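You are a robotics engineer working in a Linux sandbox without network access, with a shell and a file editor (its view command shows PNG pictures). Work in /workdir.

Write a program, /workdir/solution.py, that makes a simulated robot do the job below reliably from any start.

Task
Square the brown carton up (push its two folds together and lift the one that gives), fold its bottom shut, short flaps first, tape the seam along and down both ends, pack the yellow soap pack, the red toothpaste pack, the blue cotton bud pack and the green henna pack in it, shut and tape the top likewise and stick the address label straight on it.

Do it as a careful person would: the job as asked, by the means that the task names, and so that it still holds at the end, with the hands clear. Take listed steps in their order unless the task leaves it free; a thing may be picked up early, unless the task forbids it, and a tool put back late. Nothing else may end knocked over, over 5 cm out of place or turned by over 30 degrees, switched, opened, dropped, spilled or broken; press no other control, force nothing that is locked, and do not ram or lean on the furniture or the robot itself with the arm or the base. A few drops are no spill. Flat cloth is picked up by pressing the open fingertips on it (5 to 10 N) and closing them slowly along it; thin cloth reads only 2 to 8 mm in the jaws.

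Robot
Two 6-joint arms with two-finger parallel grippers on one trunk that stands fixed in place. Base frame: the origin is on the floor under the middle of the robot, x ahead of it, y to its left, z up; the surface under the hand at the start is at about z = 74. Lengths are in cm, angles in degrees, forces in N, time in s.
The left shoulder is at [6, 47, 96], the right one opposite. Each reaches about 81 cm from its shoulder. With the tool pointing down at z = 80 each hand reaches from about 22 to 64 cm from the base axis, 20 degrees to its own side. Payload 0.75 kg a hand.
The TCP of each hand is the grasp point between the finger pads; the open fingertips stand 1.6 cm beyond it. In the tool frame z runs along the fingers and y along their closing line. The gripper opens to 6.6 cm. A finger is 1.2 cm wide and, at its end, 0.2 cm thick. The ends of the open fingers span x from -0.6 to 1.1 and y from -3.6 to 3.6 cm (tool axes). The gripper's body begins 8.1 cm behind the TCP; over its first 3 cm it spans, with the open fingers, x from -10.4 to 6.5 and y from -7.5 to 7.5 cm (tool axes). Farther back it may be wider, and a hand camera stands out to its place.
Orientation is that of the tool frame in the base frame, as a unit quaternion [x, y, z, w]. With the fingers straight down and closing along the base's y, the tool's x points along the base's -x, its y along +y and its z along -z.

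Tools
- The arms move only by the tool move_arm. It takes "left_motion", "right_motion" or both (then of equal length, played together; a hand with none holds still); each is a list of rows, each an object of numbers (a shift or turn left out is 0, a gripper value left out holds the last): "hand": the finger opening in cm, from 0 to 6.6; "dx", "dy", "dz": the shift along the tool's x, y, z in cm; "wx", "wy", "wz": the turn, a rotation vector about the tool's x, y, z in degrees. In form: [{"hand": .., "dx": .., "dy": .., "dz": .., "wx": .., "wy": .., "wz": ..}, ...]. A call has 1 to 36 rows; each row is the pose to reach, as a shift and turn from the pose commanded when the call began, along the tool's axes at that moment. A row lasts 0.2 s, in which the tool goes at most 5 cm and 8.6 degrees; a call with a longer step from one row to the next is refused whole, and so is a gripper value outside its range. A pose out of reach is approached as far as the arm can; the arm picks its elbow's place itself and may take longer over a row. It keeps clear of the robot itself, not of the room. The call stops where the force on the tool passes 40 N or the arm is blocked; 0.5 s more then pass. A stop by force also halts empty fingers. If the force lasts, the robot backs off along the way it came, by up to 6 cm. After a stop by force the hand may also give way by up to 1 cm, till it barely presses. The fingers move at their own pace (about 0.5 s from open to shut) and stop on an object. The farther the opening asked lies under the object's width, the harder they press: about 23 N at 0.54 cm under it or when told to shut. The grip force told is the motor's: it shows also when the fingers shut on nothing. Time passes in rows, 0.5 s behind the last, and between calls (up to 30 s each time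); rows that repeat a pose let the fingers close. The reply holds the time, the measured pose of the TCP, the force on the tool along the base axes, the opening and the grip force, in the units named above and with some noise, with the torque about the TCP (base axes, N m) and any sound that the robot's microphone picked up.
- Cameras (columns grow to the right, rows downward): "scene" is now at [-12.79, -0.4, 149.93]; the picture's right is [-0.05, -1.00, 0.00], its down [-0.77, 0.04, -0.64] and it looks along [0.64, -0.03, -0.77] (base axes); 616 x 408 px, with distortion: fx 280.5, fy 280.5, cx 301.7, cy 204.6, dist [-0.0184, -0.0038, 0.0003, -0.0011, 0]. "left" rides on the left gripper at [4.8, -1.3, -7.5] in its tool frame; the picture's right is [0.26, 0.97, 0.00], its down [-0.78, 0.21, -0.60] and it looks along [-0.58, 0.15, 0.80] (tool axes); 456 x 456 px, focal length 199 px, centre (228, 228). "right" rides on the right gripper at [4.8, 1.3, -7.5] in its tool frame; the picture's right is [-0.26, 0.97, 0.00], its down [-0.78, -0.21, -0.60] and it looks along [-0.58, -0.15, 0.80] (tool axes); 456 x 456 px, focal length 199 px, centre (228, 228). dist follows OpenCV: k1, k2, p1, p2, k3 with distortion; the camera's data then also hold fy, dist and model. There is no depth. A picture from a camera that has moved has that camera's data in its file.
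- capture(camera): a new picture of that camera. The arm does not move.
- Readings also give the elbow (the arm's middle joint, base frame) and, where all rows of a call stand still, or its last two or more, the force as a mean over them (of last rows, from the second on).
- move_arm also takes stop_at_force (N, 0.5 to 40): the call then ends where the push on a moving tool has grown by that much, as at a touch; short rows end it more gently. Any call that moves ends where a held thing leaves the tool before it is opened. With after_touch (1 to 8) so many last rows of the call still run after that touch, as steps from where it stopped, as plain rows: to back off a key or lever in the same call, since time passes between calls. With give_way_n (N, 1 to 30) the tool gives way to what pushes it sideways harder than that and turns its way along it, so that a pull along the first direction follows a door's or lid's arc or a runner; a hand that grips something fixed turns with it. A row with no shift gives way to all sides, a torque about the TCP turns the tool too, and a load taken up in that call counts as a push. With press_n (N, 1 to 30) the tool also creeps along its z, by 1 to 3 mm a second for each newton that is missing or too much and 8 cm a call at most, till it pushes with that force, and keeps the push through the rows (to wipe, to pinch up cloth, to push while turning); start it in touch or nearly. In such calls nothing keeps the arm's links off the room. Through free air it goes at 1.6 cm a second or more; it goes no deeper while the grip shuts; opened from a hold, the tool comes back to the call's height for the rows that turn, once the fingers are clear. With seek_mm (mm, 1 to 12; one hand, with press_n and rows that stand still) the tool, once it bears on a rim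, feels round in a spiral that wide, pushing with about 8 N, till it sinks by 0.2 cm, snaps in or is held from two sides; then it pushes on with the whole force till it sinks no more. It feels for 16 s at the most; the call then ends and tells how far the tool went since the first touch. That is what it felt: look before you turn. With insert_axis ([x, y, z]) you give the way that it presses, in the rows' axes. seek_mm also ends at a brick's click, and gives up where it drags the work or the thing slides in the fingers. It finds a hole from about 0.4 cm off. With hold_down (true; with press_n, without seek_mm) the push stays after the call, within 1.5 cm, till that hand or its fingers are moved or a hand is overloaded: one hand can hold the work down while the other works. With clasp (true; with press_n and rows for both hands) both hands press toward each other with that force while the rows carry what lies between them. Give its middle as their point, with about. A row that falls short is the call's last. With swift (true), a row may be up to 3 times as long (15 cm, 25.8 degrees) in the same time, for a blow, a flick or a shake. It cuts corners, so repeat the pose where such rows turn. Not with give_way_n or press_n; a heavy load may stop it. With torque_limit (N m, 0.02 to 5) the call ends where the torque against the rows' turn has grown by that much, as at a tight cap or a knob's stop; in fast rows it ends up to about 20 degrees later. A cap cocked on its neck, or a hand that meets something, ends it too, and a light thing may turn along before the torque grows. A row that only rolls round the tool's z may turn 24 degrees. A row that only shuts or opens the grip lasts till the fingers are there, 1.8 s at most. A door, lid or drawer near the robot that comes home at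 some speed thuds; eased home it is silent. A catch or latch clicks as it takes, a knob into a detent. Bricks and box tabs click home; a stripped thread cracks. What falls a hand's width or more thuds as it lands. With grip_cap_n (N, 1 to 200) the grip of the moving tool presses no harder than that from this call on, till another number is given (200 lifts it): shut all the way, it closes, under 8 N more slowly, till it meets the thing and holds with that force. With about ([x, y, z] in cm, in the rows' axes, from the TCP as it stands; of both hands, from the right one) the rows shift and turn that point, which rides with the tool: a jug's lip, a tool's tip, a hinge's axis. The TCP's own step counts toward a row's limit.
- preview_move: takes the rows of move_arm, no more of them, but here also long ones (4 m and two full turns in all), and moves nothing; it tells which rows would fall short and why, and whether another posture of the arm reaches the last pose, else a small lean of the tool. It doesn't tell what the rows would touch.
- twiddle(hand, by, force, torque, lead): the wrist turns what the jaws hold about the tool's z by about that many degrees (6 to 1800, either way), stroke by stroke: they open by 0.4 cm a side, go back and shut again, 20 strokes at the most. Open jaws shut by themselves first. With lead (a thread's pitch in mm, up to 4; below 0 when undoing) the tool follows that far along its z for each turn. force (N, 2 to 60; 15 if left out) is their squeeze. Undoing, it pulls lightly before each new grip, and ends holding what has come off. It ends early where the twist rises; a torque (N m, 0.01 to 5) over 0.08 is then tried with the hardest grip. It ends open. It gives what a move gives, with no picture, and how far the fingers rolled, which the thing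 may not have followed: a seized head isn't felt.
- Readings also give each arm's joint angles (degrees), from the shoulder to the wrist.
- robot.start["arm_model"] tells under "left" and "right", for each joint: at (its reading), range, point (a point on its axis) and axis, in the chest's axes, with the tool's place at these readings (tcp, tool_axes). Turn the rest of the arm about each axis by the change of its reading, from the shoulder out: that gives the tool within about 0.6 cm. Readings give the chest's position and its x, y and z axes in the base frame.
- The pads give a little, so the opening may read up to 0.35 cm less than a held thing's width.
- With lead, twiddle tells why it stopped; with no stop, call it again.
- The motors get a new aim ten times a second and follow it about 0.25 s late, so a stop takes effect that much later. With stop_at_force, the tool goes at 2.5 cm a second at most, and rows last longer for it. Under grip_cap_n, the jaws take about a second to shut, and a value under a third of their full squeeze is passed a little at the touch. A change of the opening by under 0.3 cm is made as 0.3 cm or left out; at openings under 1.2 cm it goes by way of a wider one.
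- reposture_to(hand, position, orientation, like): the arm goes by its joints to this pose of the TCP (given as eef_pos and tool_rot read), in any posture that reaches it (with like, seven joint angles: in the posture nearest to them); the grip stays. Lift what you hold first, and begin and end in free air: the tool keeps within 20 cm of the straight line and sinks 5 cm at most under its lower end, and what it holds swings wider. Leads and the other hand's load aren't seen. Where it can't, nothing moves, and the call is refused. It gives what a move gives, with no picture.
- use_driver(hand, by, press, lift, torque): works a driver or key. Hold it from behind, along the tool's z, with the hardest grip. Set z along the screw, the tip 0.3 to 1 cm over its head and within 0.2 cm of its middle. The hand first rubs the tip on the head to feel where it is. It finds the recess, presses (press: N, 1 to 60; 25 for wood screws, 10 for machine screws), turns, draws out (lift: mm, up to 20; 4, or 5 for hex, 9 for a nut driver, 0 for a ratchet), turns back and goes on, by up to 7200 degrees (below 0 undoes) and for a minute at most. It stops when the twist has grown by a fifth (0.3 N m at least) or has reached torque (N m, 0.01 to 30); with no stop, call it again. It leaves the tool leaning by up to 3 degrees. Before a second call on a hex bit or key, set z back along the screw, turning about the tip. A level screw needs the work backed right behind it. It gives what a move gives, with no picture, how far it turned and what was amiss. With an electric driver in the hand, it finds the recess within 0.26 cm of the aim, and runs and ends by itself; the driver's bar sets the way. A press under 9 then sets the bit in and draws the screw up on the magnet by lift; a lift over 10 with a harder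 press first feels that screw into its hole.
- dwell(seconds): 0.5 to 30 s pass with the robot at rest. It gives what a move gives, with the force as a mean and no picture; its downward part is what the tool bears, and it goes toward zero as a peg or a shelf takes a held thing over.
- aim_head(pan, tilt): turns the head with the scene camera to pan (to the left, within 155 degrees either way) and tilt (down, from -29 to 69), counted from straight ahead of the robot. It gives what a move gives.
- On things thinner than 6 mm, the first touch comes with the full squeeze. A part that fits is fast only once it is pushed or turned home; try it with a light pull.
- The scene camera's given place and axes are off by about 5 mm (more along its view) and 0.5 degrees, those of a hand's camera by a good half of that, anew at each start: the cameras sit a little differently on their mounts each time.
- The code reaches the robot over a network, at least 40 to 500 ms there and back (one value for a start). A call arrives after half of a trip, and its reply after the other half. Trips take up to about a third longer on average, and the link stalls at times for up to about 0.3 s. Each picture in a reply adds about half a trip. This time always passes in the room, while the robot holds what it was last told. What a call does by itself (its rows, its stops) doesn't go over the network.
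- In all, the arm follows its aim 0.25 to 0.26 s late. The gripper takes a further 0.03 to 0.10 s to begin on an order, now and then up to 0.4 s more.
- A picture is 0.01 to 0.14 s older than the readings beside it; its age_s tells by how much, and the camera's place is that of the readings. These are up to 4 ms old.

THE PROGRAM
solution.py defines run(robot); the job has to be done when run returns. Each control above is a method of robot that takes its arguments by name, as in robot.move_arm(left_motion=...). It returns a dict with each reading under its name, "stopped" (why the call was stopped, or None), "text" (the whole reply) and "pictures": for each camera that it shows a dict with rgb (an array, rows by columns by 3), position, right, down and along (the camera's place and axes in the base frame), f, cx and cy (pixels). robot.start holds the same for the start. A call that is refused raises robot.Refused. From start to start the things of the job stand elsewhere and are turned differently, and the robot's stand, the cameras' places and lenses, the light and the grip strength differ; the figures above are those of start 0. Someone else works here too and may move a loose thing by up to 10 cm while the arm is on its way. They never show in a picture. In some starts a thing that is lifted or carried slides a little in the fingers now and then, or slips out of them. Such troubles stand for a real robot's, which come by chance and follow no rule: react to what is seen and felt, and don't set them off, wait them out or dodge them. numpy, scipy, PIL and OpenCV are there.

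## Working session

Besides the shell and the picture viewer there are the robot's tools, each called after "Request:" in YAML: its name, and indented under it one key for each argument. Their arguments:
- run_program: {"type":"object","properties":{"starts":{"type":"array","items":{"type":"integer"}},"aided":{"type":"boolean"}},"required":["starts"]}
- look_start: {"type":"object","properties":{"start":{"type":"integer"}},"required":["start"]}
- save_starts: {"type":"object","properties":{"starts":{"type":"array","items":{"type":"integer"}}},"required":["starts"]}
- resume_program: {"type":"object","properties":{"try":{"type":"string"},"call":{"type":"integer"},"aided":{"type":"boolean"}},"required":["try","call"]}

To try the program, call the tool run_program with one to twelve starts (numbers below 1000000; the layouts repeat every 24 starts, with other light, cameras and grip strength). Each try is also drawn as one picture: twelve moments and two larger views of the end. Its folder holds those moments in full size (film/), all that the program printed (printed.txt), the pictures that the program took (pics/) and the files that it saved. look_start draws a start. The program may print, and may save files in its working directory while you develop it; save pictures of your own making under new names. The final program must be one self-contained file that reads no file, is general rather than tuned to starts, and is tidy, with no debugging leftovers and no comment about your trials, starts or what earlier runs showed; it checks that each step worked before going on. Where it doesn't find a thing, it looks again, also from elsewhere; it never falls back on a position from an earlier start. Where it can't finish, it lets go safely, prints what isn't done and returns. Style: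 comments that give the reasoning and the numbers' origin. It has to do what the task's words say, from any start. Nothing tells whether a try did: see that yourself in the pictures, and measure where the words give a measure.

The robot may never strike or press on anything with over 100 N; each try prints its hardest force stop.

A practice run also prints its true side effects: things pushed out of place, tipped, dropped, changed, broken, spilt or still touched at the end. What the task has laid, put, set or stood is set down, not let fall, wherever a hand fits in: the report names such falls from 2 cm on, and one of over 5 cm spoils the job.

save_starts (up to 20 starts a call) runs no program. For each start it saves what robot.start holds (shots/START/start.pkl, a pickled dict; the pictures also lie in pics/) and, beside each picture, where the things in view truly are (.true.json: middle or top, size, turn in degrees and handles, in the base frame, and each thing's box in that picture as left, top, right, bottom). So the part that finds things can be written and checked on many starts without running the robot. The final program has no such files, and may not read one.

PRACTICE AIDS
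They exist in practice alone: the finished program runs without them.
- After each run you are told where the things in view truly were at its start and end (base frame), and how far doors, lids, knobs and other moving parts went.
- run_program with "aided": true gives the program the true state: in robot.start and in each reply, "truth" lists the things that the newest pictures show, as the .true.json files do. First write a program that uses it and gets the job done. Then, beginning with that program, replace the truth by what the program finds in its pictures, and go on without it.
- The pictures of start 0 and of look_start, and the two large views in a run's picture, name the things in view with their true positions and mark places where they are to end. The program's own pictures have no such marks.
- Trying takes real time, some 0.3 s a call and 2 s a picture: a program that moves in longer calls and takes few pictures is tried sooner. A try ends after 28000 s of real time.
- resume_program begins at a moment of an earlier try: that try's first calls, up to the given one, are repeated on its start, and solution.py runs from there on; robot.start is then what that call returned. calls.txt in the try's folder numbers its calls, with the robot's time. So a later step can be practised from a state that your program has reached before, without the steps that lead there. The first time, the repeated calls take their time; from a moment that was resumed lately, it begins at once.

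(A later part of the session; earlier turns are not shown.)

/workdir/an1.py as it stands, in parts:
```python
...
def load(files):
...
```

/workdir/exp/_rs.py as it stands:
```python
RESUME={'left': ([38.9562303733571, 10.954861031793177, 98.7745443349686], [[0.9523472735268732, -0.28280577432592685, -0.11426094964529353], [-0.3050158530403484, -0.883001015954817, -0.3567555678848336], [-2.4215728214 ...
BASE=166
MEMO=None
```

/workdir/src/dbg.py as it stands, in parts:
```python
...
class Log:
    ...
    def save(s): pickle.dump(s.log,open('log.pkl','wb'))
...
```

```bash
cd /workdir; for f in e12 e12b e16 e17 e22 e23 e26 e27 e28 e29; do echo "#### $f"; cat exp/$f.py; done; cat rs.py b.sh; cat dry.py
```

```text
#### e12
def exp(A,robot):
    a,u,v,az=carton_uv(robot); c=a+37*u
    RLf=lambda d:frame_zy(lean(u,d),-u-UP); RRf=lambda d:frame_zy(lean(-u,d),-u+UP)
    RL=RLf(61); RR=RRf(76)
    A.travel(left=(at(a-1.3*u+5*UP,RL),RL,0),right=(at(c+1.4*u+5*UP,RR),RR,0))
    A.go(left=(at(a-1.3*u-0.4*UP,RL),RL),right=(at(c+1.4*u-0.4*UP,RR),RR))
    tl=where(A,'left'); tr=where(A,'right')
    tr=tr-2.5*u
    A.go(step=0.6,left=[push(A,'left',tl,RL,F*u-8*UP) for F in (0,12)],right=[push(A,'right',tr,RR,-F*u+up*UP) for F,up in ((3,0),(15,8))])
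    tl=where(A,'left'); tr=where(A,'right')
    for th,F,dr,sh in ((6,15,76,0),(10,14,74,0),(16,9,72,0),(25,6,70,0),(40,4,70,0),(60,3,70,4),(72,3,70,7)):
        RR=RRf(dr)
        c=tr+15*((cd(th)-1)*u+(sd(th)-sd(2))*UP)+sh*u-min(max(th-25,0)/35,1)*1.5*UP
        s=A.go(step=1,swing=5,left=push(A,'left',tl+sh*u+(0.6*UP if sh else 0),RL,max(F-3,0)*u-(6 if sh==0 else 0)*UP+(5*u if sh else 0)),right=push(A,'right',c,RR,-F*u+(10 if th<45 else 5)*UP))
        print(th,s,where(A,'left')-tl-sh*u,where(A,'right')-c,st(A))
    A.picture('scene')
    A.go(step=1,right=(A.cmd['right'][0]+9*u,RR)); print(st(A))
    a=where(A,'left')+0.4*u; a[2]=74.35
    corner=lambda th,sh:a+(22+sh)*u+15*(cd(th)*u+sd(th)*UP)+0.35*UP+0.35*math.tan(math.radians(min(th,100)/2))*u
    p,R=vgroove(corner(27,0),u,27,55,4)
    A.go(right=(at(p-4*R[:,2],R),R,4))
    for th,sh,dl,dr,P in ((27,0,61,55,0),(45,1,61,55,0),(60,2,58,55,2),(75,3,50,55,4),(90,4,45,55,6),(96,4,45,55,7),(105,4,0,55,7),(120,4,0,60,5),(140,5,0,70,3),(160,7,0,80,3),(175,8,0,88,4),(179,8,0,89,10),(160,7,0,80,0),(140,6,0,70,0),(115,5,0,60,0),(90,4,0,55,0)):
        p,R=vgroove(corner(th,sh),u,th,dr,4)
        F=2*(-sd(th)*u+cd(th)*UP)-P*(cd(th)*u+sd(th)*UP if th<125 else UP)
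        g=dict(right=push(A,'right',p,R,F+(4*UP if th<70 else 0)))
        if dl: g['left']=push(A,'left',a+(sh-0.4)*u+0.8*UP,RLf(dl),4*u)
        elif th==105: A.go(step=1.5,left=[(A.cmd['left'][0]-6*u+3*UP,None),(A.cmd['left'][0]-12*u+16*UP,None)]); print('left off',st(A))
        s=A.go(step=1,swing=5,**g)
        print(th,s,where(A,'right')-p,st(A))
        if th in (96,140): A.picture('scene')
    A.go(step=1,right=(A.cmd['right'][0]+8*u+6*UP,None)); print(st(A))
    carton_state(A,robot)
    A.last=robot.dwell(seconds=10); print(st(A))
#### e12b
def exp(A,robot):
    cc,M,th0=carton_state(A,robot); u=M[:,0]; u[2]=0
    RLf=lambda d:frame_zy(lean(u,d),-u-UP)
    at_=cc-11*u-7.5*(cd(th0)*u+sd(th0)*UP)
    a=where(A,'left')+0.4*u; a[2]=74.35; print('a est',a,'true',at_); da=a-at_; a=at_
    corner=lambda th,sh:a+(22+sh)*u+15*(cd(th)*u+sd(th)*UP)+0.35*UP+0.35*math.tan(math.radians(min(th,100)/2))*u
    R=frame_zy(lean(-u,55),-u+UP); C=corner(th0,0)
    A.go(right=[(at(C-3*R[:,2],R),R,6),(at(C+2.5*R[:,2],R),R,6)]); print(st(A))
    for th,sh,dl,dr,P in ((33,0,61,55,0),(45,1,61,55,0),(60,2,58,55,2),(75,3,50,55,4),(90,4,45,55,6),(96,4,45,55,7),(105,4,0,55,7),(120,4,0,60,5),(140,5,0,70,3),(160,7,0,80,3),(172,8,0,88,4),(177,8,0,89,6),(160,7,0,80,0),(140,6,0,70,0),(115,5,0,60,0),(90,4,0,55,0)):
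        p,R=vgroove(corner(th,sh),u,th,dr,4)
        F=2*(-sd(th)*u+cd(th)*UP)-P*(cd(th)*u+sd(th)*UP if th<125 else UP)
        g=dict(right=push(A,'right',p,R,F+(4*UP if th<70 else 0),g=4))
        if dl: g['left']=push(A,'left',a+da+(sh-0.4)*u+0.8*UP,RLf(dl),4*u)
        elif th==105: A.go(step=1.5,left=[(A.cmd['left'][0]-6*u+3*UP,None),(A.cmd['left'][0]-12*u+16*UP,None)]); print('left off',st(A))
        s=A.go(step=1,swing=5,**g)
        print(th,s,where(A,'right')-p,st(A))
        if th in (96,140): A.picture('scene')
        if th==60 and W(A)<45: return
    A.go(step=1,right=(A.cmd['right'][0]+8*u+6*UP,None)); print(st(A))
    carton_state(A,robot)
    A.last=robot.dwell(seconds=10); print(st(A))
#### e16
def exp(A,robot):
    c,M,th=carton_state(A,robot); dry=type(robot.r).__name__=='Fake'
    stand_up(A,robot,c,M,vec(37,-6,86.3),-90)
    c,M,th=carton_state(A,robot)
    if dry: c,M=vec(37,-6,86.3),upright(-90,True)
    short_flaps(A,robot,c,M[:,0],vec(35,-8,86.3),-20)
    c,M,th=carton_state(A,robot)
    if dry: c,M=vec(35,-8,86.3),upright(-20,True)
    long_flaps(A,robot,c,M[:,0])
    carton_state(A,robot); A.last=robot.dwell(seconds=0.5)
#### e17
def exp(A,robot):
    c,M,th=carton_state(A,robot)
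    A.go(**{k:(A.cmd[k][0]+vec(0,SIDE[k]*6,3),None) for k in SIDE}); long_flaps(A,robot,c,M[:,0])
    A.go(**{k:(A.cmd[k][0]+vec(0,SIDE[k]*8,3),None) for k in SIDE})
    c,M,th=carton_state(A,robot)
    hold_flaps(A,c,M[:,0])
    gun_grasp(A,robot,48,-4.5,180)
    A.picture('scene'); A.last=robot.dwell(seconds=3); print(TT(A).get('red tape gun')); A.last=robot.dwell(seconds=0.5)
#### e22
def exp(A,robot):
    fake=type(robot.r).__name__=='Fake'
    c,M,th=carton_state(A,robot); u=M[:,0]; d=-u; n=np.cross(UP,u); top=c+5.15*UP; daz=azim(d)
    A.go(left=(A.cmd['left'][0]-1.1*UP,None))
    off,H=vec(12.5,3.5,14.2),aim(0,38,180).T; carry_gun(robot,off,H)
    def T(x,z,al,F=vec(0,0,0),y=0): return push(A,'right',top+x*d+z*UP+y*n,gun_axes(daz,al)@H.T,F,off)
    def tell(tag):
        g=gun_true(A); m=where(A,'right',off)-top
        if g and not fake: e=g[0]-top; print(tag,A.last['stopped'] or '',vec(e@d,e@n,e[2]),'m',vec(m@d,m@n,m[2]),'al',round(math.degrees(math.atan2(-g[1][2,0],-g[1][:,0]@d))),TT(A).get('brown carton',{}).get('centre'))
    A.travel(then=dict(right=[T(-15,-5,110),T(0,1,80),T(11,1,35),T(13,-5,10)]),right=[T(-16.5,5,92)]); A.picture('scene'); A.last=robot.dwell(seconds=0.5); tell('above')
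    if not fake: off,H=gun_in_hand(A); print(off)
    A.go(step=1.5,right=T(-15,-3.5,106,y=0.5)); tell('pre')
    A.go(step=0.7,right=T(-12.55,-3.5,108,3*d)); tell('press')
    A.go(step=0.7,right=T(-12.55,0,106,3*d)); tell('up1')
    A.go(step=0.7,right=T(-12.55,2,103,3*d)); tell('up2')
    A.go(step=0.7,right=T(-12,3.0,100,2*d)); tell('up3')
    A.go(step=0.7,right=T(-10,2.6,95)); tell('corner')
    for x,al in ((-8,90),(2,80)): A.go(step=1,right=T(x,1.5,al,-3*UP)); tell(x)
    A.go(left=[(A.cmd['left'][0]+2*UP+2*d,None),(A.cmd['left'][0]+3*UP+3*d+12*n,None,0)])
    R=aim(azim(u)-55,40); P=top+3*u+5.8*n
    A.travel(left=(at(P+3*UP+4*n,R,TIP),R,0)); A.go(step=1,left=[(at(P+2*UP,R,TIP),R,0),push(A,'left',P,R,-8*UP,TIP)]); print(where(A,'left',TIP)-P); tell('held')
    A.last=robot.dwell(seconds=0.5)
    A.go(step=1,right=T(6,1.5,60,-3*UP)); tell(6)
    A.go(step=1,right=T(11,1.5,30,-2*UP)); tell(11)
    A.go(step=1,right=T(13,1.5,22,-2*UP)); tell(13)
    A.go(step=0.7,right=T(14,0.5,15)); tell('corner')
    A.go(step=0.7,right=T(13.3,-1,10)); tell('down0')
    A.go(step=0.7,right=T(12.3,-2,10,-1*d)); tell('down1')
    A.go(step=1,right=T(12.3,-5.5,10,-2*d)); tell('down2'); A.picture('scene')
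    A.go(step=1,right=T(17,-5.5,10)); tell('off'); A.picture('scene')
    A.go(right=T(17,6,25)); tell('up')
    A.go(left=(A.cmd['left'][0]+vec(-2,8,6),None))
    A.travel(right=[T(5,12,50,y=-12),T(0,12,70,y=-25)]); A.picture('scene')
    A.go(left=(A.cmd['left'][0]+vec(0,12,3),None))
    if not fake: off,H=gun_in_hand(A); print(off)
    R=H.T; P=vec(43.8,-34.2,77.7)+ROLLER
    A.travel(right=(at(P+10*UP,R,off),R)); A.go(step=1,right=(at(P-0.3*UP,R,off),R))
    A.go(hold=2,right=(None,None,5)); A.go(right=(A.cmd['right'][0]-4*R[:,2]+8*UP,R))
    if fake: robot.r.carry={}
    A.travel(right=view('right',top+11*u-3*UP,120,50,22)); A.picture('right'); A.picture('scene')
    A.last=robot.dwell(seconds=0.5);A.last=robot.dwell(seconds=0.5)
#### e23
def exp(A,robot):
    fake=type(robot.r).__name__=='Fake'
    c,M,th=carton_state(A,robot); u=M[:,0]; d=-u; n=np.cross(UP,u); top=c+5.15*UP; daz=azim(d)
    off,H=vec(12.5,3.5,14.2),aim(0,38,180).T; A.last=robot.dwell(seconds=0.5)
    if not fake: H=gun_in_hand(A)[1]
    carry_gun(robot,off,H)
    def T(x,z,al,F=vec(0,0,0),y=0.5): return push(A,'right',top+x*d+z*UP+y*n,gun_axes(daz,al)@H.T,F,off)
    def tell(tag):
        g=gun_true(A); m=where(A,'right',off)-top
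        if g and not fake: e=g[0]-top; print(tag,A.last['stopped'] or '',vec(e@d,e@n,e[2]),'m',vec(m@d,m@n,m[2]),'al',round(math.degrees(math.atan2(-g[1][2,0],-g[1][:,0]@d))),TT(A).get('brown carton',{}).get('centre'),A.force('right')@d)
    R=aim(azim(u)-55,40); P=top+3*u+5.8*n
    Lp=lambda f: push(A,'left',P,R,-12*UP+f*d,TIP)
    A.go(step=1,right=T(6,1.5,60,-5*UP+2*d),left=Lp(0)); tell(6)
    A.go(step=0.7,right=T(11,1.5,30,-5*UP+2*d)); tell(11)
    A.go(step=0.4,right=T(12.2,1.3,22,-5*UP+2*d)); tell(12)
    A.go(step=0.4,right=T(12.5,0.5,18,-4*UP-3*d),left=Lp(2)); tell('corner')
    A.go(step=0.4,right=T(12.5,-0.5,15,-2*UP-7*d),left=Lp(6)); tell('down0')
    A.go(step=0.5,right=T(12.5,-2,12,-2*UP-8*d)); tell('down1')
    A.go(step=0.5,right=T(12.5,-4.5,12,-2*UP-8*d)); tell('down2')
    A.go(step=1,right=T(17,-4.5,10),left=Lp(0)); tell('off')
    A.go(right=T(17,6,25)); tell('up')
    A.travel(right=[T(5,12,50,y=-12),T(0,12,70,y=-25)]); A.picture('scene')
    A.last=robot.dwell(seconds=0.5);A.last=robot.dwell(seconds=0.5)
#### e26
def exp(A,robot):
    fake=type(robot.r).__name__=='Fake'
    def lab(tag): print(tag,A.last['stopped'],A.last.get('heard'),{k:v for k,v in TT(A).get('address label',{}).items() if k!='name'},A.pose('right')[0],A.opening('right'))
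    c,M,th=carton_state(A,robot); u=M[:,0]; n=np.cross(UP,u); top=c+5.15*UP
    R=aim(0,20,90); t0=A.last['t']
    A.go(right=(vec(37,-48,92),None)); t0=A.last['t']
    repost(A,'right',vec(37.5,-48,92),R); print(A.last['t']-t0,A.joints('right')); show(A,sides=['right'])
    P=vec(43.3,-48,82.3)
    A.go(right=(at(P-4*vec(1,0,0),R),R,3)); settle(A,right=at(P-4*vec(1,0,0),R)); A.picture('right')
    A.go(step=1,right=(A.cmd['right'][0]+vec(4,0,0),R)); lab('at'); A.picture('right')
    A.go(hold=3,right=(None,None,0)); lab('shut'); A.picture('right')
    p=A.cmd['right'][0]
    for dx,dz in ((-1,2),(-3,5),(-4,9)): A.go(step=0.7,right=(p+vec(dx,0,dz),R)); lab(dz)
    A.picture('right'); A.picture('scene')
    A.last=robot.dwell(seconds=0.5); lab('end'); A.last=robot.dwell(seconds=0.5)
#### e27
def exp(A,robot):
    fake=type(robot.r).__name__=='Fake'
    c,M,th=carton_state(A,robot); u=M[:,0]; n=np.cross(UP,u); top=c+5.15*UP
    def lab(tag):
        t=TT(A).get('address label')
        if t and not fake: e=vec(*t['centre'])-top; m=where(A,'right')-top; print(tag,A.last['stopped'] or '',A.last.get('heard') or '',vec(e@u,e@n,e[2]),t['yaw'],t['tilt'],vec(*t['foot_top_z'])-top[2],'tip',vec(m@u,m@n,m[2]),TT(A).get('brown carton',{}).get('centre'))
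    R=aim(azim(u),14,90); P=top-3.6*n-4*u
    A.go(right=(vec(39,-47,96),None))
    A.go(step=2,right=[(vec(42,-35,99),None),(vec(38,-22,102),R),(at(P+9*UP+u,R),R)]); print(A.joints('right'))
    RL=aim(azim(u)-70,45); Q=top-2.6*n+4*u
    A.picture('scene'); A.last=robot.dwell(seconds=0.5); lab('above')
    for z,x in ((5,0.8),(3.5,0.5),(2,0.2),(0.7,0)): A.go(step=0.7,right=(at(P+z*UP+x*u,R),R)); lab(z)
    A.picture('right')
    A.travel(left=(at(Q+5*UP,RL,TIP),RL,0)); A.go(step=1,left=push(A,'left',Q,RL,-5*UP,TIP)); lab('press'); A.picture('scene')
    A.go(hold=2,right=(None,None,1)); lab('open'); A.picture('right')
    for x in (1,2,4): A.go(step=0.7,right=(at(P+0.7*UP-x*u,R),R)); lab(-x)
    A.picture('right')
    A.go(right=(A.cmd['right'][0]+vec(-2,-12,3),R))
    A.go(step=1,left=(at(Q+3*UP,RL,TIP),RL)); lab('lift'); A.picture('scene')
    A.last=robot.dwell(seconds=0.5); A.last=robot.dwell(seconds=0.5)
#### e28
def exp(A,robot):
    c,u,n=body(A,robot); c1=vec(37,0,79.15)
    A.go(right=(vec(33,-36,88),None))
    flip(A,robot,c,u,c1,-20,WAY)
    if type(robot.r).__name__=='Fake': c,u=c1,heading(-20)
    else: c,u,n=body(A,robot)
    obst(robot,('_carton',c+3.7*UP,(11.35,7.85,8.7),turn(UP,-20)))
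    spread(A,robot,c,u,True,100)
    spread(A,robot,c,u,False,100)
    A.picture('scene'); A.last=robot.dwell(seconds=0.5); A.last=robot.dwell(seconds=0.5)
WAY=1
#### e29
def exp(A,robot):
    fake=type(robot.r).__name__=='Fake'
    def B(): return (vec(35.3,1,79),heading(-19),heading(71)) if fake else body(A,robot)
    c,u,n=B()
    spread(A,robot,c,u,False,75)
    A.go(left=(A.cmd['left'][0]+vec(4,14,0),None),right=(A.cmd['right'][0]+vec(-6,-25,0),None))
    for name,du,floor in zip(PK,(0.6,-5.2,0.6,-5.2),(0,0.5,3.2,3.7)):
        c,u,n=B(); pack(A,robot,name,c,u,du,floor,8 if du<0 and floor<2 else 0)
    A.picture('scene'); A.last=robot.dwell(seconds=0.5); print([(t['centre'],t['tilt']) for t in A.last['truth'] if 'pack' in t['name']]); A.last=robot.dwell(seconds=0.5)
#!/usr/bin/env python3
"""rs.py run call -> writes exp/_rs.py with the commanded state after that call"""
import sys,pickle,glob,numpy as np
d=glob.glob(f'/workdir/runs/{int(sys.argv[1]):03d}_*')[0]; n=int(sys.argv[2])
L=pickle.load(open(d+'/log.pkl','rb'))
base=0
try: base=int(open(d+'/base.txt').read())
except: pass
e=L[n-base]
open('/workdir/exp/_rs.py','w').write(f"RESUME={ {s:(p.tolist(),R.tolist()) for s,(p,R) in e['cmd0'].items()} }\nBASE={n}\nMEMO={e.get('memo')!r}\n")
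print(d,[x['call'] for x in L[n-base-1:n-base+1]])
#!/bin/bash
# usage: b.sh exp.py  -> builds solution.py from core + dbg + exp
cd /workdir; cat src/core.py src/dbg.py "$@" > solution.py; python3 -m py_compile solution.py
#!/usr/bin/env python3
"""dry.py run call : runs solution.py on a kinematic stand-in that begins at that call of that run"""
import sys,pickle,glob,runpy,os,numpy as np,math
from scipy.spatial.transform import Rotation as Rot
import functools
@functools.lru_cache(None)
def _hp(g):
    def box(x0,x1,y0,y1,z0,z1): return [(x,y,z) for x in np.linspace(x0,x1,int(x1-x0)+2) for y in np.linspace(y0,y1,int(y1-y0)//2+2) for z in (z0,z1)]
    P=[]
    for z in (1.6,0.3,-1,-2.4,-3.8,-5.3,-6.6,-8):
        k=min(1,(1.6-z)/6.9); P+=[(x,s*(g/2+y),z) for x in (-.6-2.4*k,1.1+1.9*k) for s in (-1,1) for y in (0,.2+2.5*k)]
    P+=box(-2,2,-7.5,7.5,-10.7,-8.1)+box(5,7,-2.3,2.3,-9.5,-7.5)
    P+=[(x,y,z) for x,z in ((-5,-11.5),(-6.5,-10.9),(-8,-10.3),(-9.2,-9.9),(-10.4,-9.5),(-11.5,-11),(-11.5,-13.5)) for y in (-2.5,0,2.5)]
    P+=[(x,y,z) for x in (-3,3) for y in (-3,3) for z in (-13,-16,-19,-22)]
    return np.array(P)
def hand_points(g): return _hp(round(g,1))
class Fake:
    class Refused(Exception): pass
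    def __init__(s,G,L,i):
        s.carry={}; s.G=G; s.start=dict(L[i]); s.state=dict(L[i]); s.truth=[e for e in L[:i+3] if e['call']=='capture'][-1].get('truth',[]) if any(e['call']=='capture' for e in L[:i+3]) else []
        s.pic=next((e['pic'] for e in L if 'pic' in e),None); s.t=0; s.n=0
        s.cmd=dict(L[i+1]['cmd0']); s.q={k:np.delete(np.array(s.start[k+'_joint angles']),2) for k in s.cmd}; s.g={k:s.start[k+'_opening'] for k in s.cmd}
        s.boxes=[('table',(0,0,64),(200,200,10)),('platform',(0,0,73),(17,60,10))]
    def reply(s):
        r=dict(s.state); r['stopped']=None; r['truth']=s.truth; r['t']=s.t
        for k,(p,R) in s.cmd.items():
            r[k+'_eef_pos']=list(p); r[k+'_tool_rot']=list(Rot.from_matrix(R).as_quat()); r[k+'_joint angles']=list(np.insert(s.q[k],2,0)); r[k+'_opening']=s.g[k]
        return r
    def capture(s,camera): return dict(truth=s.truth,pictures={camera:s.pic})
    def dwell(s,seconds): return s.reply()
    def aim_head(s,**k): return s.reply()
    def reposture_to(s,hand,position,orientation,like):
        s.cmd[hand]=(np.array(position),Rot.from_quat(orientation).as_matrix()); s.q[hand]=np.delete(np.array(like),2); s.t+=5; return s.reply()
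    def move_arm(s,**kw):
        s.n+=1; G=s.G; out=[]; clouds={}
        n=max(len(v) for k,v in kw.items() if k.endswith('_motion')); s.t+=0.2*n+1
        for k in s.cmd:
            rows=kw.get(k+'_motion'); p0,R0=s.cmd[k]
            HP=lambda: np.r_[hand_points(s.g[k]),s.carry.get(k,np.zeros((0,3)))]
            if not rows: clouds[k]=[p0+HP()@R0.T]*n; continue
            spare=99; marg=999; pitch=999; jump=0; low={}; clouds[k]=[]; pp,RR=p0,R0
            for r in rows:
                p=p0+R0@np.array([r.get(a,0) for a in('dx','dy','dz')]); R=R0@Rot.from_rotvec([r.get(a,0) for a in('wx','wy','wz')],degrees=True).as_matrix()
                if np.linalg.norm(p-pp)>5 or G['angle_between'](R,RR)>8.6: out.append('STEP TOO LONG')
                pp,RR=p,R; s.g[k]=r.get('hand',s.g[k])
                both,sp=G['arm_postures'](k,p,R); q=min(both,key=lambda q:np.abs(q-s.q[k]).sum())
                spare=min(spare,sp); m=np.minimum(q-G['JOINT_LO'],G['JOINT_HI']-q)
                if m.min()<marg: marg=m.min(); mj=m.argmin()+1
                pitch=min(pitch,abs(q[4])); jump=max(jump,np.abs(q-s.q[k]).max()); s.q[k]=q
                P=p+HP()@R.T; clouds[k].append(P)
                for nm,c,h,*M in s.boxes:
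                    d=np.abs((P[16:]-c)@(M[0] if M else np.eye(3)))-h; d=np.where((d<0).all(1),d.max(1),np.linalg.norm(np.maximum(d,0),axis=1)).min(); low[nm]=min(low.get(nm,99),d)
            s.cmd[k]=(p,R)
            bad=spare<1 or marg<5 or jump>20
            out.append(f"{k[0]}{'!!' if bad else ''} sp{spare:.0f} m{marg:.0f}(j{mj}) pit{pitch:.0f} jmp{jump:.0f} "+' '.join(f'{a}={b:.1f}' for a,b in low.items() if b<2))
        hh=min(np.linalg.norm(a[:,None]-b[None],axis=2).min() for a,b in zip(*clouds.values()))
        line=f"   [{s.n}] n={n} "+' | '.join(out)+(f' HANDS {hh:.1f}' if hh<4 else '')
        if VERBOSE or '!!' in line or 'HANDS' in line or 'STEP' in line or any(nm+'=' in line for nm,*_ in s.boxes): print(line)
        return s.reply()
VERBOSE='-v' in sys.argv
if __name__=='__main__':
    d=glob.glob(f'/workdir/runs/{int(sys.argv[1]):03d}_*')[0]; n=int(sys.argv[2]); L=pickle.load(open(d+'/log.pkl','rb'))
    base=int(open(d+'/base.txt').read()) if os.path.exists(d+'/base.txt') else 0
    G=runpy.run_path('/workdir/solution.py'); F=Fake(G,L,n-base-1)
    if d.endswith('start2'): F.boxes+=[('packs',(43.8,26,76.2),(14,7,2.2)),('roll',(47.4,-33.2,77.5),(5,5,3)),('handle',(36,-36,77),(7,1.2,2.4))]
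    os.chdir('/tmp'); G['run'](F); print('time',F.t)
```

```bash
cd /workdir; ls runs/048_start2 runs/048_start2/pics | head -60; cat runs/048_start2/printed.txt | tail -30
```

```text
runs/048_start2:
base.txt
calls.txt
film
film.png
log.pkl
pics
printed.txt
solution.py

runs/048_start2/pics:
218_scene.json
218_scene.png
227_scene.json
227_scene.png
228_scene.json
228_scene.png
240_left.json
240_left.png
245_scene.json
245_scene.png
246_scene.json
246_scene.png
255_left.json
255_left.png
261_scene.json
261_scene.png
262_scene.json
262_scene.png
273_left.json
273_left.png
279_scene.json
279_scene.png
280_scene.json
280_scene.png
291_left.json
291_left.png
297_scene.json
297_scene.png
carton [35.5  1.3 79. ] u [-0.94, 0.33, -0.0] v [-0.0, -0.0, 1.0] 87.5 res 0.1 bbf=90 btf=-55 bw=92 ftf=-49 lbf=100 ltf=0 lw=88 rtf=1 rw=88
btf=-55 bw=92 ftf=-49 lbf=100 ltf=0 lw=88 rbf=93 rtf=1 rw=88 th=87.5 c=[33.3, -6.1, 79.0] yaw=161.0 tilt=90
btf=-55 bw=92 ftf=-49 lbf=100 ltf=-1 lw=88 rbf=93 rtf=-2 rw=88 th=87.5 c=[33.2, -6.0, 79.0] yaw=161.0 tilt=90
btf=-55 bw=92 ftf=-49 lbf=100 ltf=-20 lw=88 rbf=93 rtf=-20 rw=88 th=87.5 c=[32.9, -5.4, 79.0] yaw=162.0 tilt=90
btf=-55 bw=92 ftf=-49 lbf=100 ltf=-31 lw=88 rbf=93 rtf=-36 rw=88 th=87.5 c=[32.8, -5.3, 79.0] yaw=162.0 tilt=90
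btf=-55 bw=92 ftf=-49 lbf=100 ltf=-63 lw=88 rbf=93 rtf=-74 rw=88 th=87.5 c=[32.8, -5.3, 79.0] yaw=162.0 tilt=90
btf=-55 bw=92 ftf=-49 lbf=100 ltf=-30 lw=88 rbf=93 rtf=-37 rw=88 th=87.5 c=[33.4, -6.0, 79.0] yaw=160.0 tilt=90
carton [35.6  1.4 79. ] u [-0.94, 0.34, 0.0] v [0.0, -0.0, 1.0] 87.5 res 0.1 btf=-55 bw=92 ftf=-49 rbf=93 rtf=-37 rw=88
yellow [ 0.1  0.  -0.1] 5.22
  None [ 0.1 -0.2 -0.1] [-0.6  0.4  8.5] th=87.5 c=[34.1, -8.0, 79.0] yaw=165.0 tilt=90
  [36.4, 1.0, 76.0] [36.6, 0.9, 76.0] 0 bbf=90 btf=-57 bw=92 fbf=90 ftf=-48 lbf=98 lw=88 rbf=92 rw=88
carton [35.9 -0.6 79. ] u [-0.97, 0.25, -0.0] v [-0.0, 0.0, 1.0] 87.5 res 0.1 btf=-55 bw=92 ftf=-48 ltf=-30 rtf=-37 rw=88
red to [-0.1 -0.  -0.2] 3.75
  None [-0.  -0.3 -0. ] [-1.1  1.4  8. ] th=87.5 c=[35.2, -8.3, 79.0] yaw=166.0 tilt=90
  [30.9, 0.6, 76.6] [31.0, 0.5, 76.3] 0 bbf=90 btf=-55 bw=92 fbf=90 ftf=-48 lbf=98 rbf=90 rtf=-39 rw=88
carton [37.  -0.9 79. ] u [-0.97, 0.25, -0.0] v [0.0, 0.0, 1.0] 87.5 res 0.1 btf=-55 bw=92 ftf=-48 ltf=-30 rtf=-37 rw=88
blue c [ 0.4 -0.1  0.3] 4.89
  None [ 0.1 -0.3  0.2] [ 1.7 -2.5 12.3] th=87.4 c=[35.3, -8.4, 79.0] yaw=165.0 tilt=90
  [37.7, -1.6, 79.4] [37.7, -1.6, 79.4] 0 bbf=90 btf=-55 bw=93 fbf=90 ftf=-48 lbf=98 lw=87 rbf=90 rw=87
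carton [37.  -0.9 79. ] u [-0.97, 0.25, 0.0] v [0.0, 0.0, 1.0] 87.4 res 0.1 btf=-55 bw=93 ftf=-48 ltf=-30 rtf=-37 rw=87
green  [ 0.3 -0.1  0.3] 4.95
  None [ 0.1 -0.3  0.2] [ 0.9 -1.8 10.5] th=87.4 c=[35.4, -8.5, 79.0] yaw=165.0 tilt=90
  [32.1, -0.1, 79.7] [32.1, -0.1, 79.6] 0 bbf=90 btf=-55 bw=93 fbf=90 ftf=-48 lbf=98 rbf=90 rtf=-37 rw=87
[([37.5, 0.7, 76.0], 0), ([30.7, 0.8, 76.3], 0), ([38.3, -1.8, 79.4], 0), ([32.0, 0.0, 79.6], 0)]
```

```bash
cd /workdir; python3 m.py t 2 2 runs/048_start2/pics/297_scene.png:150,100,460,330 runs/048_start2/pics/227_scene.png:150,100,460,330; cat m.py
```

```text
(1240, 460)
#!/usr/bin/env python3
"""m.py out cols scale file[:x0,y0,x1,y1][@rot] ... : montage"""
import sys
from PIL import Image, ImageDraw
out,cols,scale=sys.argv[1],int(sys.argv[2]),float(sys.argv[3])
ims=[]
import os
if os.path.exists("/workdir/v/"+out+".png"): os.remove("/workdir/v/"+out+".png")
for a in sys.argv[4:]:
    rot=0;g=1
    if '^' in a: a,g=a.split('^'); g=float(g)
    if '@' in a: a,rot=a.split('@'); rot=int(rot)
    box=None
    if ':' in a: a,b=a.split(':'); box=tuple(map(int,b.split(',')))
    m=Image.open(a).convert('RGB')
    if box: m=m.crop(box)
    if rot: m=m.rotate(rot,expand=True)
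    if g!=1: m=m.point(lambda v:int(255*(v/255)**(1/g)))
    m=m.resize((int(m.width*scale),int(m.height*scale)),Image.LANCZOS)
    ImageDraw.Draw(m).text((2,2),a.split('/')[-1][:-4],fill=(255,255,0))
    ims.append(m)
w=max(m.width for m in ims);h=max(m.height for m in ims)
W=Image.new('RGB',(w*cols,h*((len(ims)+cols-1)//cols)))
for i,m in enumerate(ims): W.paste(m,(i%cols*w,i//cols*h))
W.save('/workdir/v/'+out+'.png'); print(W.size)
```

View /workdir/v/t.png

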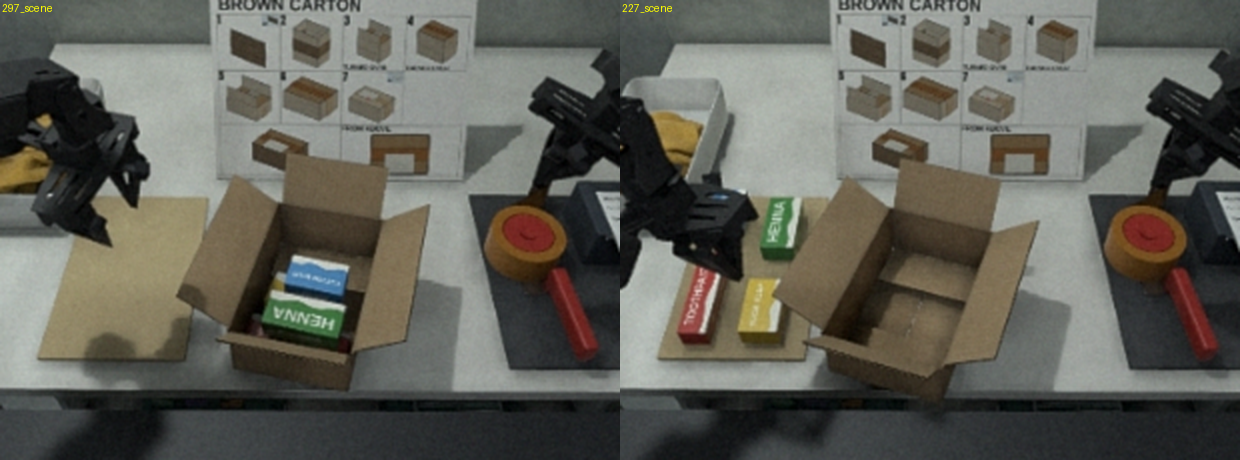

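```bash
cd /workdir
cat > t3.py <<'E'
import json,glob
for s in range(20):
    T={}
    for f in glob.glob(f'shots/{s}/pics/*.true.json'):
        d=json.load(open(f)); d=d if isinstance(d,list) else d.get('things',d)
        for t in d: T[t['name']]=t
    o=f'{s:2d}'
    for n,t in T.items():
        if ('pack' in n or 'gun' in n or 'label' in n and 'feeder' not in n or n=='brown carton') and 'centre' in t: o+=f" {n.split()[1][:4]}({t['centre'][0]:.0f},{t['centre'][1]:.0f},{t.get('yaw',0):.0f})"
    print(o)
print({n:t.get('size') for n,t in T.items()})
E
python3 t3.py; python3 m.py t 3 0.8 shots/{1,5,9,12,16,19}/pics/*scene.png
```

```text
 0 cart(40,3,-87) soap(30,22,0) toot(33,31,0) cott(48,31,0) henn(45,22,0) labe(42,-48,-94)
 1 cart(45,6,-80) soap(43,26,0) toot(45,35,0) cott(60,35,0) henn(58,26,0) labe(54,-48,-96)
 2 cart(43,2,-90) soap(35,22,0) toot(38,31,0) cott(53,31,0) henn(50,22,0) labe(47,-48,-90)
 3 cart(44,5,-81) soap(43,26,0) toot(45,35,0) cott(61,35,0) henn(58,26,0) labe(55,-48,-93) tape(52,-34,-3)
 4 soap(42,26,-2) toot(44,35,-2) cott(59,35,-2) henn(56,26,-2) labe(56,-46,-82) tape(51,-33,8)
 5 cart(46,6,-76) soap(43,26,0) toot(45,35,0) cott(60,35,0) henn(58,26,0) labe(55,-47,-85)
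 6 cart(43,2,-83) soap(35,22,0) toot(38,31,0) cott(53,31,0) henn(50,22,0) labe(46,-47,-90)
 7 soap(35,22,0) toot(38,31,0) cott(53,31,0) henn(50,22,0) labe(48,-48,-88) tape(44,-34,2)
 8 cart(46,2,-93) soap(35,22,0) toot(38,31,0) cott(53,31,0) henn(50,22,0) labe(46,-48,-90)
 9 cart(45,7,-91) soap(40,27,0) toot(43,36,0) cott(58,36,0) henn(55,27,0) labe(53,-47,-99)
10 cart(44,6,-76) soap(40,27,0) toot(43,36,0) cott(58,36,0) henn(55,27,0) labe(53,-46,-92)
11 cart(37,6,-87) soap(32,26,-1) toot(34,34,-1) cott(49,34,-1) henn(46,25,-1) labe(44,-47,-92)
12 cart(38,0,-63) soap(35,22,0) toot(38,31,0) cott(53,31,0) henn(50,22,0) labe(47,-50,-86)
13 cart(41,5,-84) soap(30,25,2) toot(32,34,2) cott(47,35,2) henn(45,26,2) labe(49,-47,-76)
14 cart(49,7,-88) soap(42,27,-2) toot(44,36,-2) cott(59,35,-2) henn(56,26,-2) labe(55,-47,-83)
15 cart(41,1,-99) soap(35,22,0) toot(38,31,0) cott(53,31,0) henn(50,22,0) labe(47,-49,-95)
16 cart(49,4,-100) soap(50,27,86) toot(41,30,86) cott(42,46,86) henn(51,42,86) labe(57,-49,-93)
17 cart(37,6,-97) soap(30,27,0) toot(33,36,0) cott(48,36,0) henn(45,27,0) labe(44,-46,-94)
18 cart(48,6,-100) soap(43,26,1) toot(45,34,1) cott(60,35,1) henn(58,26,1) labe(55,-46,-83)
19 soap(40,22,0) toot(43,31,0) cott(58,31,0) henn(55,22,0) labe(52,-48,-90)
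{'yellow soap pack': [8.5, 5.2, 3.2], 'brown carton inside': [20.8, 13.8], 'red toothpaste pack': [13.5, 3.8, 3.2], 'blue cotton bud pack': [8.0, 5.0, 3.6], 'green henna pack': [10.0, 5.0, 3.4], 'address label': [7.6, 11.4, 0.0], 'brown carton back bottom flap': None, 'brown carton front bottom flap': None, 'brown carton left bottom flap': None, 'brown carton back wall': None, 'brown carton left wall': None, 'brown carton back top flap': None, 'brown carton left top flap': None, 'brown carton front top flap': None}
(1476, 652)
```

View /workdir/v/t.png

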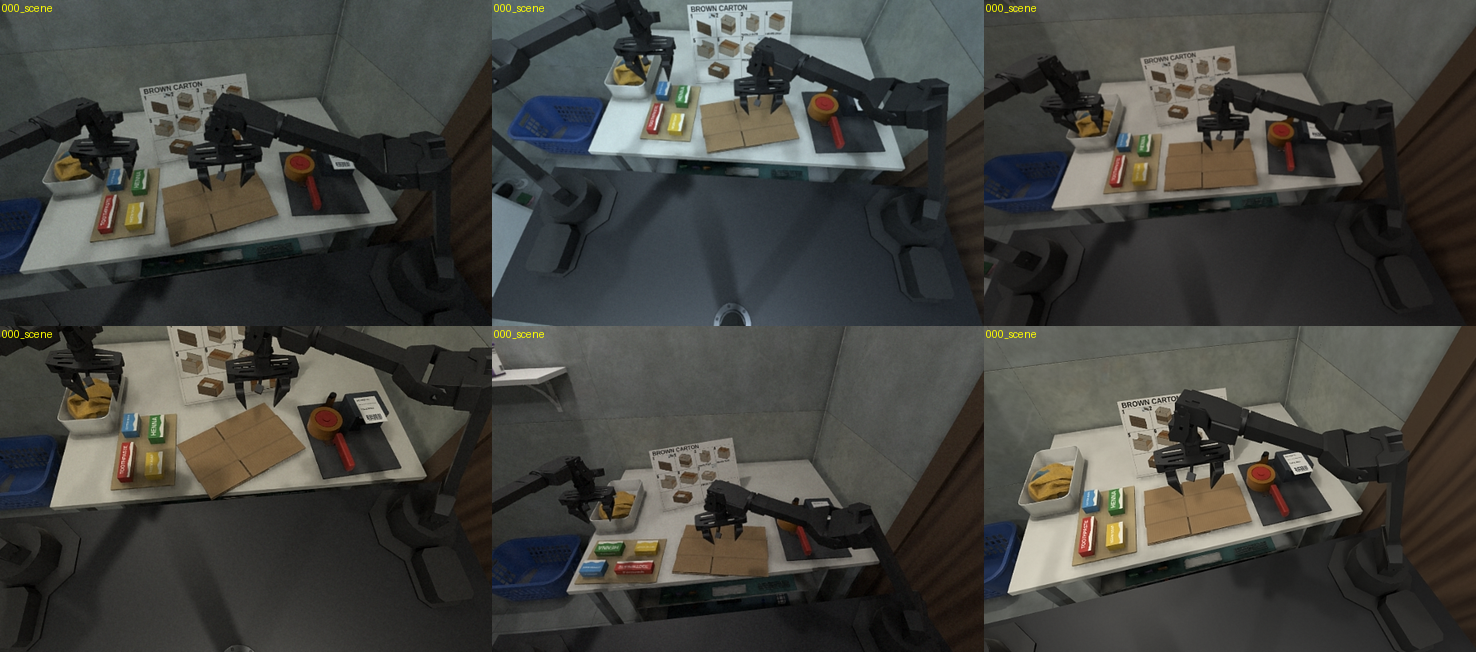

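```bash
cd /workdir; cat > t4.py <<'E'
import pickle,numpy as np,cv2,sys
from PIL import Image
def proj(c,P):
    P=np.asarray(P,float)-c['position']; X=np.stack([P@np.array(c[k]) for k in('right','down','along')],-1)
    x,y=X[...,0]/X[...,2],X[...,1]/X[...,2]; r=x*x+y*y; k1,k2,p1,p2,k3=c.get('dist',[0]*5); f=1+k1*r+k2*r*r+k3*r**3
    return np.stack([c['cx']+c['f']*(x*f+2*p1*x*y+p2*(r+2*x*x)),c['cy']+c.get('fy',c['f'])*(y*f+p1*(r+2*y*y)+2*p2*x*y)],-1)
if __name__=='__main__':
  ims=[]
  for s in range(20):
    d=pickle.load(open(f'shots/{s}/start.pkl','rb')); c=d['pictures']['scene']
    X,Y=np.meshgrid(np.arange(90,10,-0.4),np.arange(70,-70,-0.4),indexing='ij'); uv=proj(c,np.stack([X,Y,0*X+74],-1)).astype(np.float32)
    m=cv2.remap(c['rgb'],uv[...,0],uv[...,1],1); m=np.clip(m*(170/np.percentile(m,90)),0,255).astype(np.uint8)
    for x in (20,30,40,60): m[int((90-x)/.4),::4]=(255,0,0)
    m[::4,175]=(255,0,0); cv2.putText(m,str(s),(2,14),0,0.5,(255,255,0))
    ims.append(m); print(s,np.round(c['position'],1),round(c['f']),d['head pan, tilt'],c['rgb'].shape,np.round(d['chest position'],1),end=' | ')
  Image.fromarray(np.vstack([np.hstack(ims[i:i+4]) for i in range(0,20,4)])).save('v/t.png')
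E
python3 t4.py
```

```text
0 [-12.8  -0.4 149.9] 280 [-2.9, 50.1] (408, 616, 3) [-0.  0. 96.] | 1 [-12.4  -1.3 150.7] 335 [-8.7, 44.6] (408, 616, 3) [-0.  0. 96.] | 2 [-12.4   0.3 150.5] 313 [1.8, 45.9] (408, 616, 3) [ 0. -0. 96.] | 3 [-14.    0.4 148.5] 276 [3.3, 61.3] (408, 616, 3) [-0. -0. 96.] | 4 [-12.    1.2 151.4] 261 [8.0, 40.3] (408, 616, 3) [ 0. -0. 96.] | 5 [-14.    0.4 148.6] 292 [3.0, 60.7] (408, 616, 3) [-0. -0. 96.] | 6 [-14.4  -1.5 148.3] 274 [-13.7, 62.9] (408, 616, 3) [ 0. -0. 96.] | 7 [-13.8  -2.3 149.1] 263 [-18.7, 56.3] (408, 616, 3) [ 0.  0. 96.] | 8 [-14.1  -0.6 148.4] 331 [-5.0, 61.6] (408, 616, 3) [ 0.  0. 96.] | 9 [-13.1  -0.8 149.5] 280 [-5.8, 53.0] (408, 616, 3) [-0.  0. 96.] | 10 [-13.2  -0.2 149.3] 310 [-1.3, 54.5] (408, 616, 3) [-0. -0. 96.] | 11 [-13.3  -0.  149.3] 274 [-0.1, 55.0] (408, 616, 3) [ 0. -0. 96.] | 12 [-14.1  -0.6 148.5] 337 [-5.5, 61.6] (408, 616, 3) [-0.  0. 96.] | 13 [-12.3  -0.4 150.8] 271 [-2.7, 44.3] (408, 616, 3) [-0.  0. 96.] | 14 [-12.2   0.2 150.9] 270 [1.6, 43.2] (408, 616, 3) [ 0. -0. 96.] | 15 [-14.2  -1.7 148.6] 268 [-14.3, 60.8] (408, 616, 3) [ 0.  0. 96.] | 16 [-11.8  -1.  151.8] 282 [-6.1, 37.7] (408, 616, 3) [-0.  0. 96.] | 17 [-13.1  -1.1 149.6] 339 [-8.0, 52.8] (408, 616, 3) [ 0. -0. 96.] | 18 [-12.7  -0.6 150.1] 296 [-4.2, 48.7] (408, 616, 3) [ 0. -0. 96.] | 19 [-12.9  -2.  150.2] 319 [-14.5, 48.2] (408, 616, 3) [ 0. -0. 96.] | 
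```

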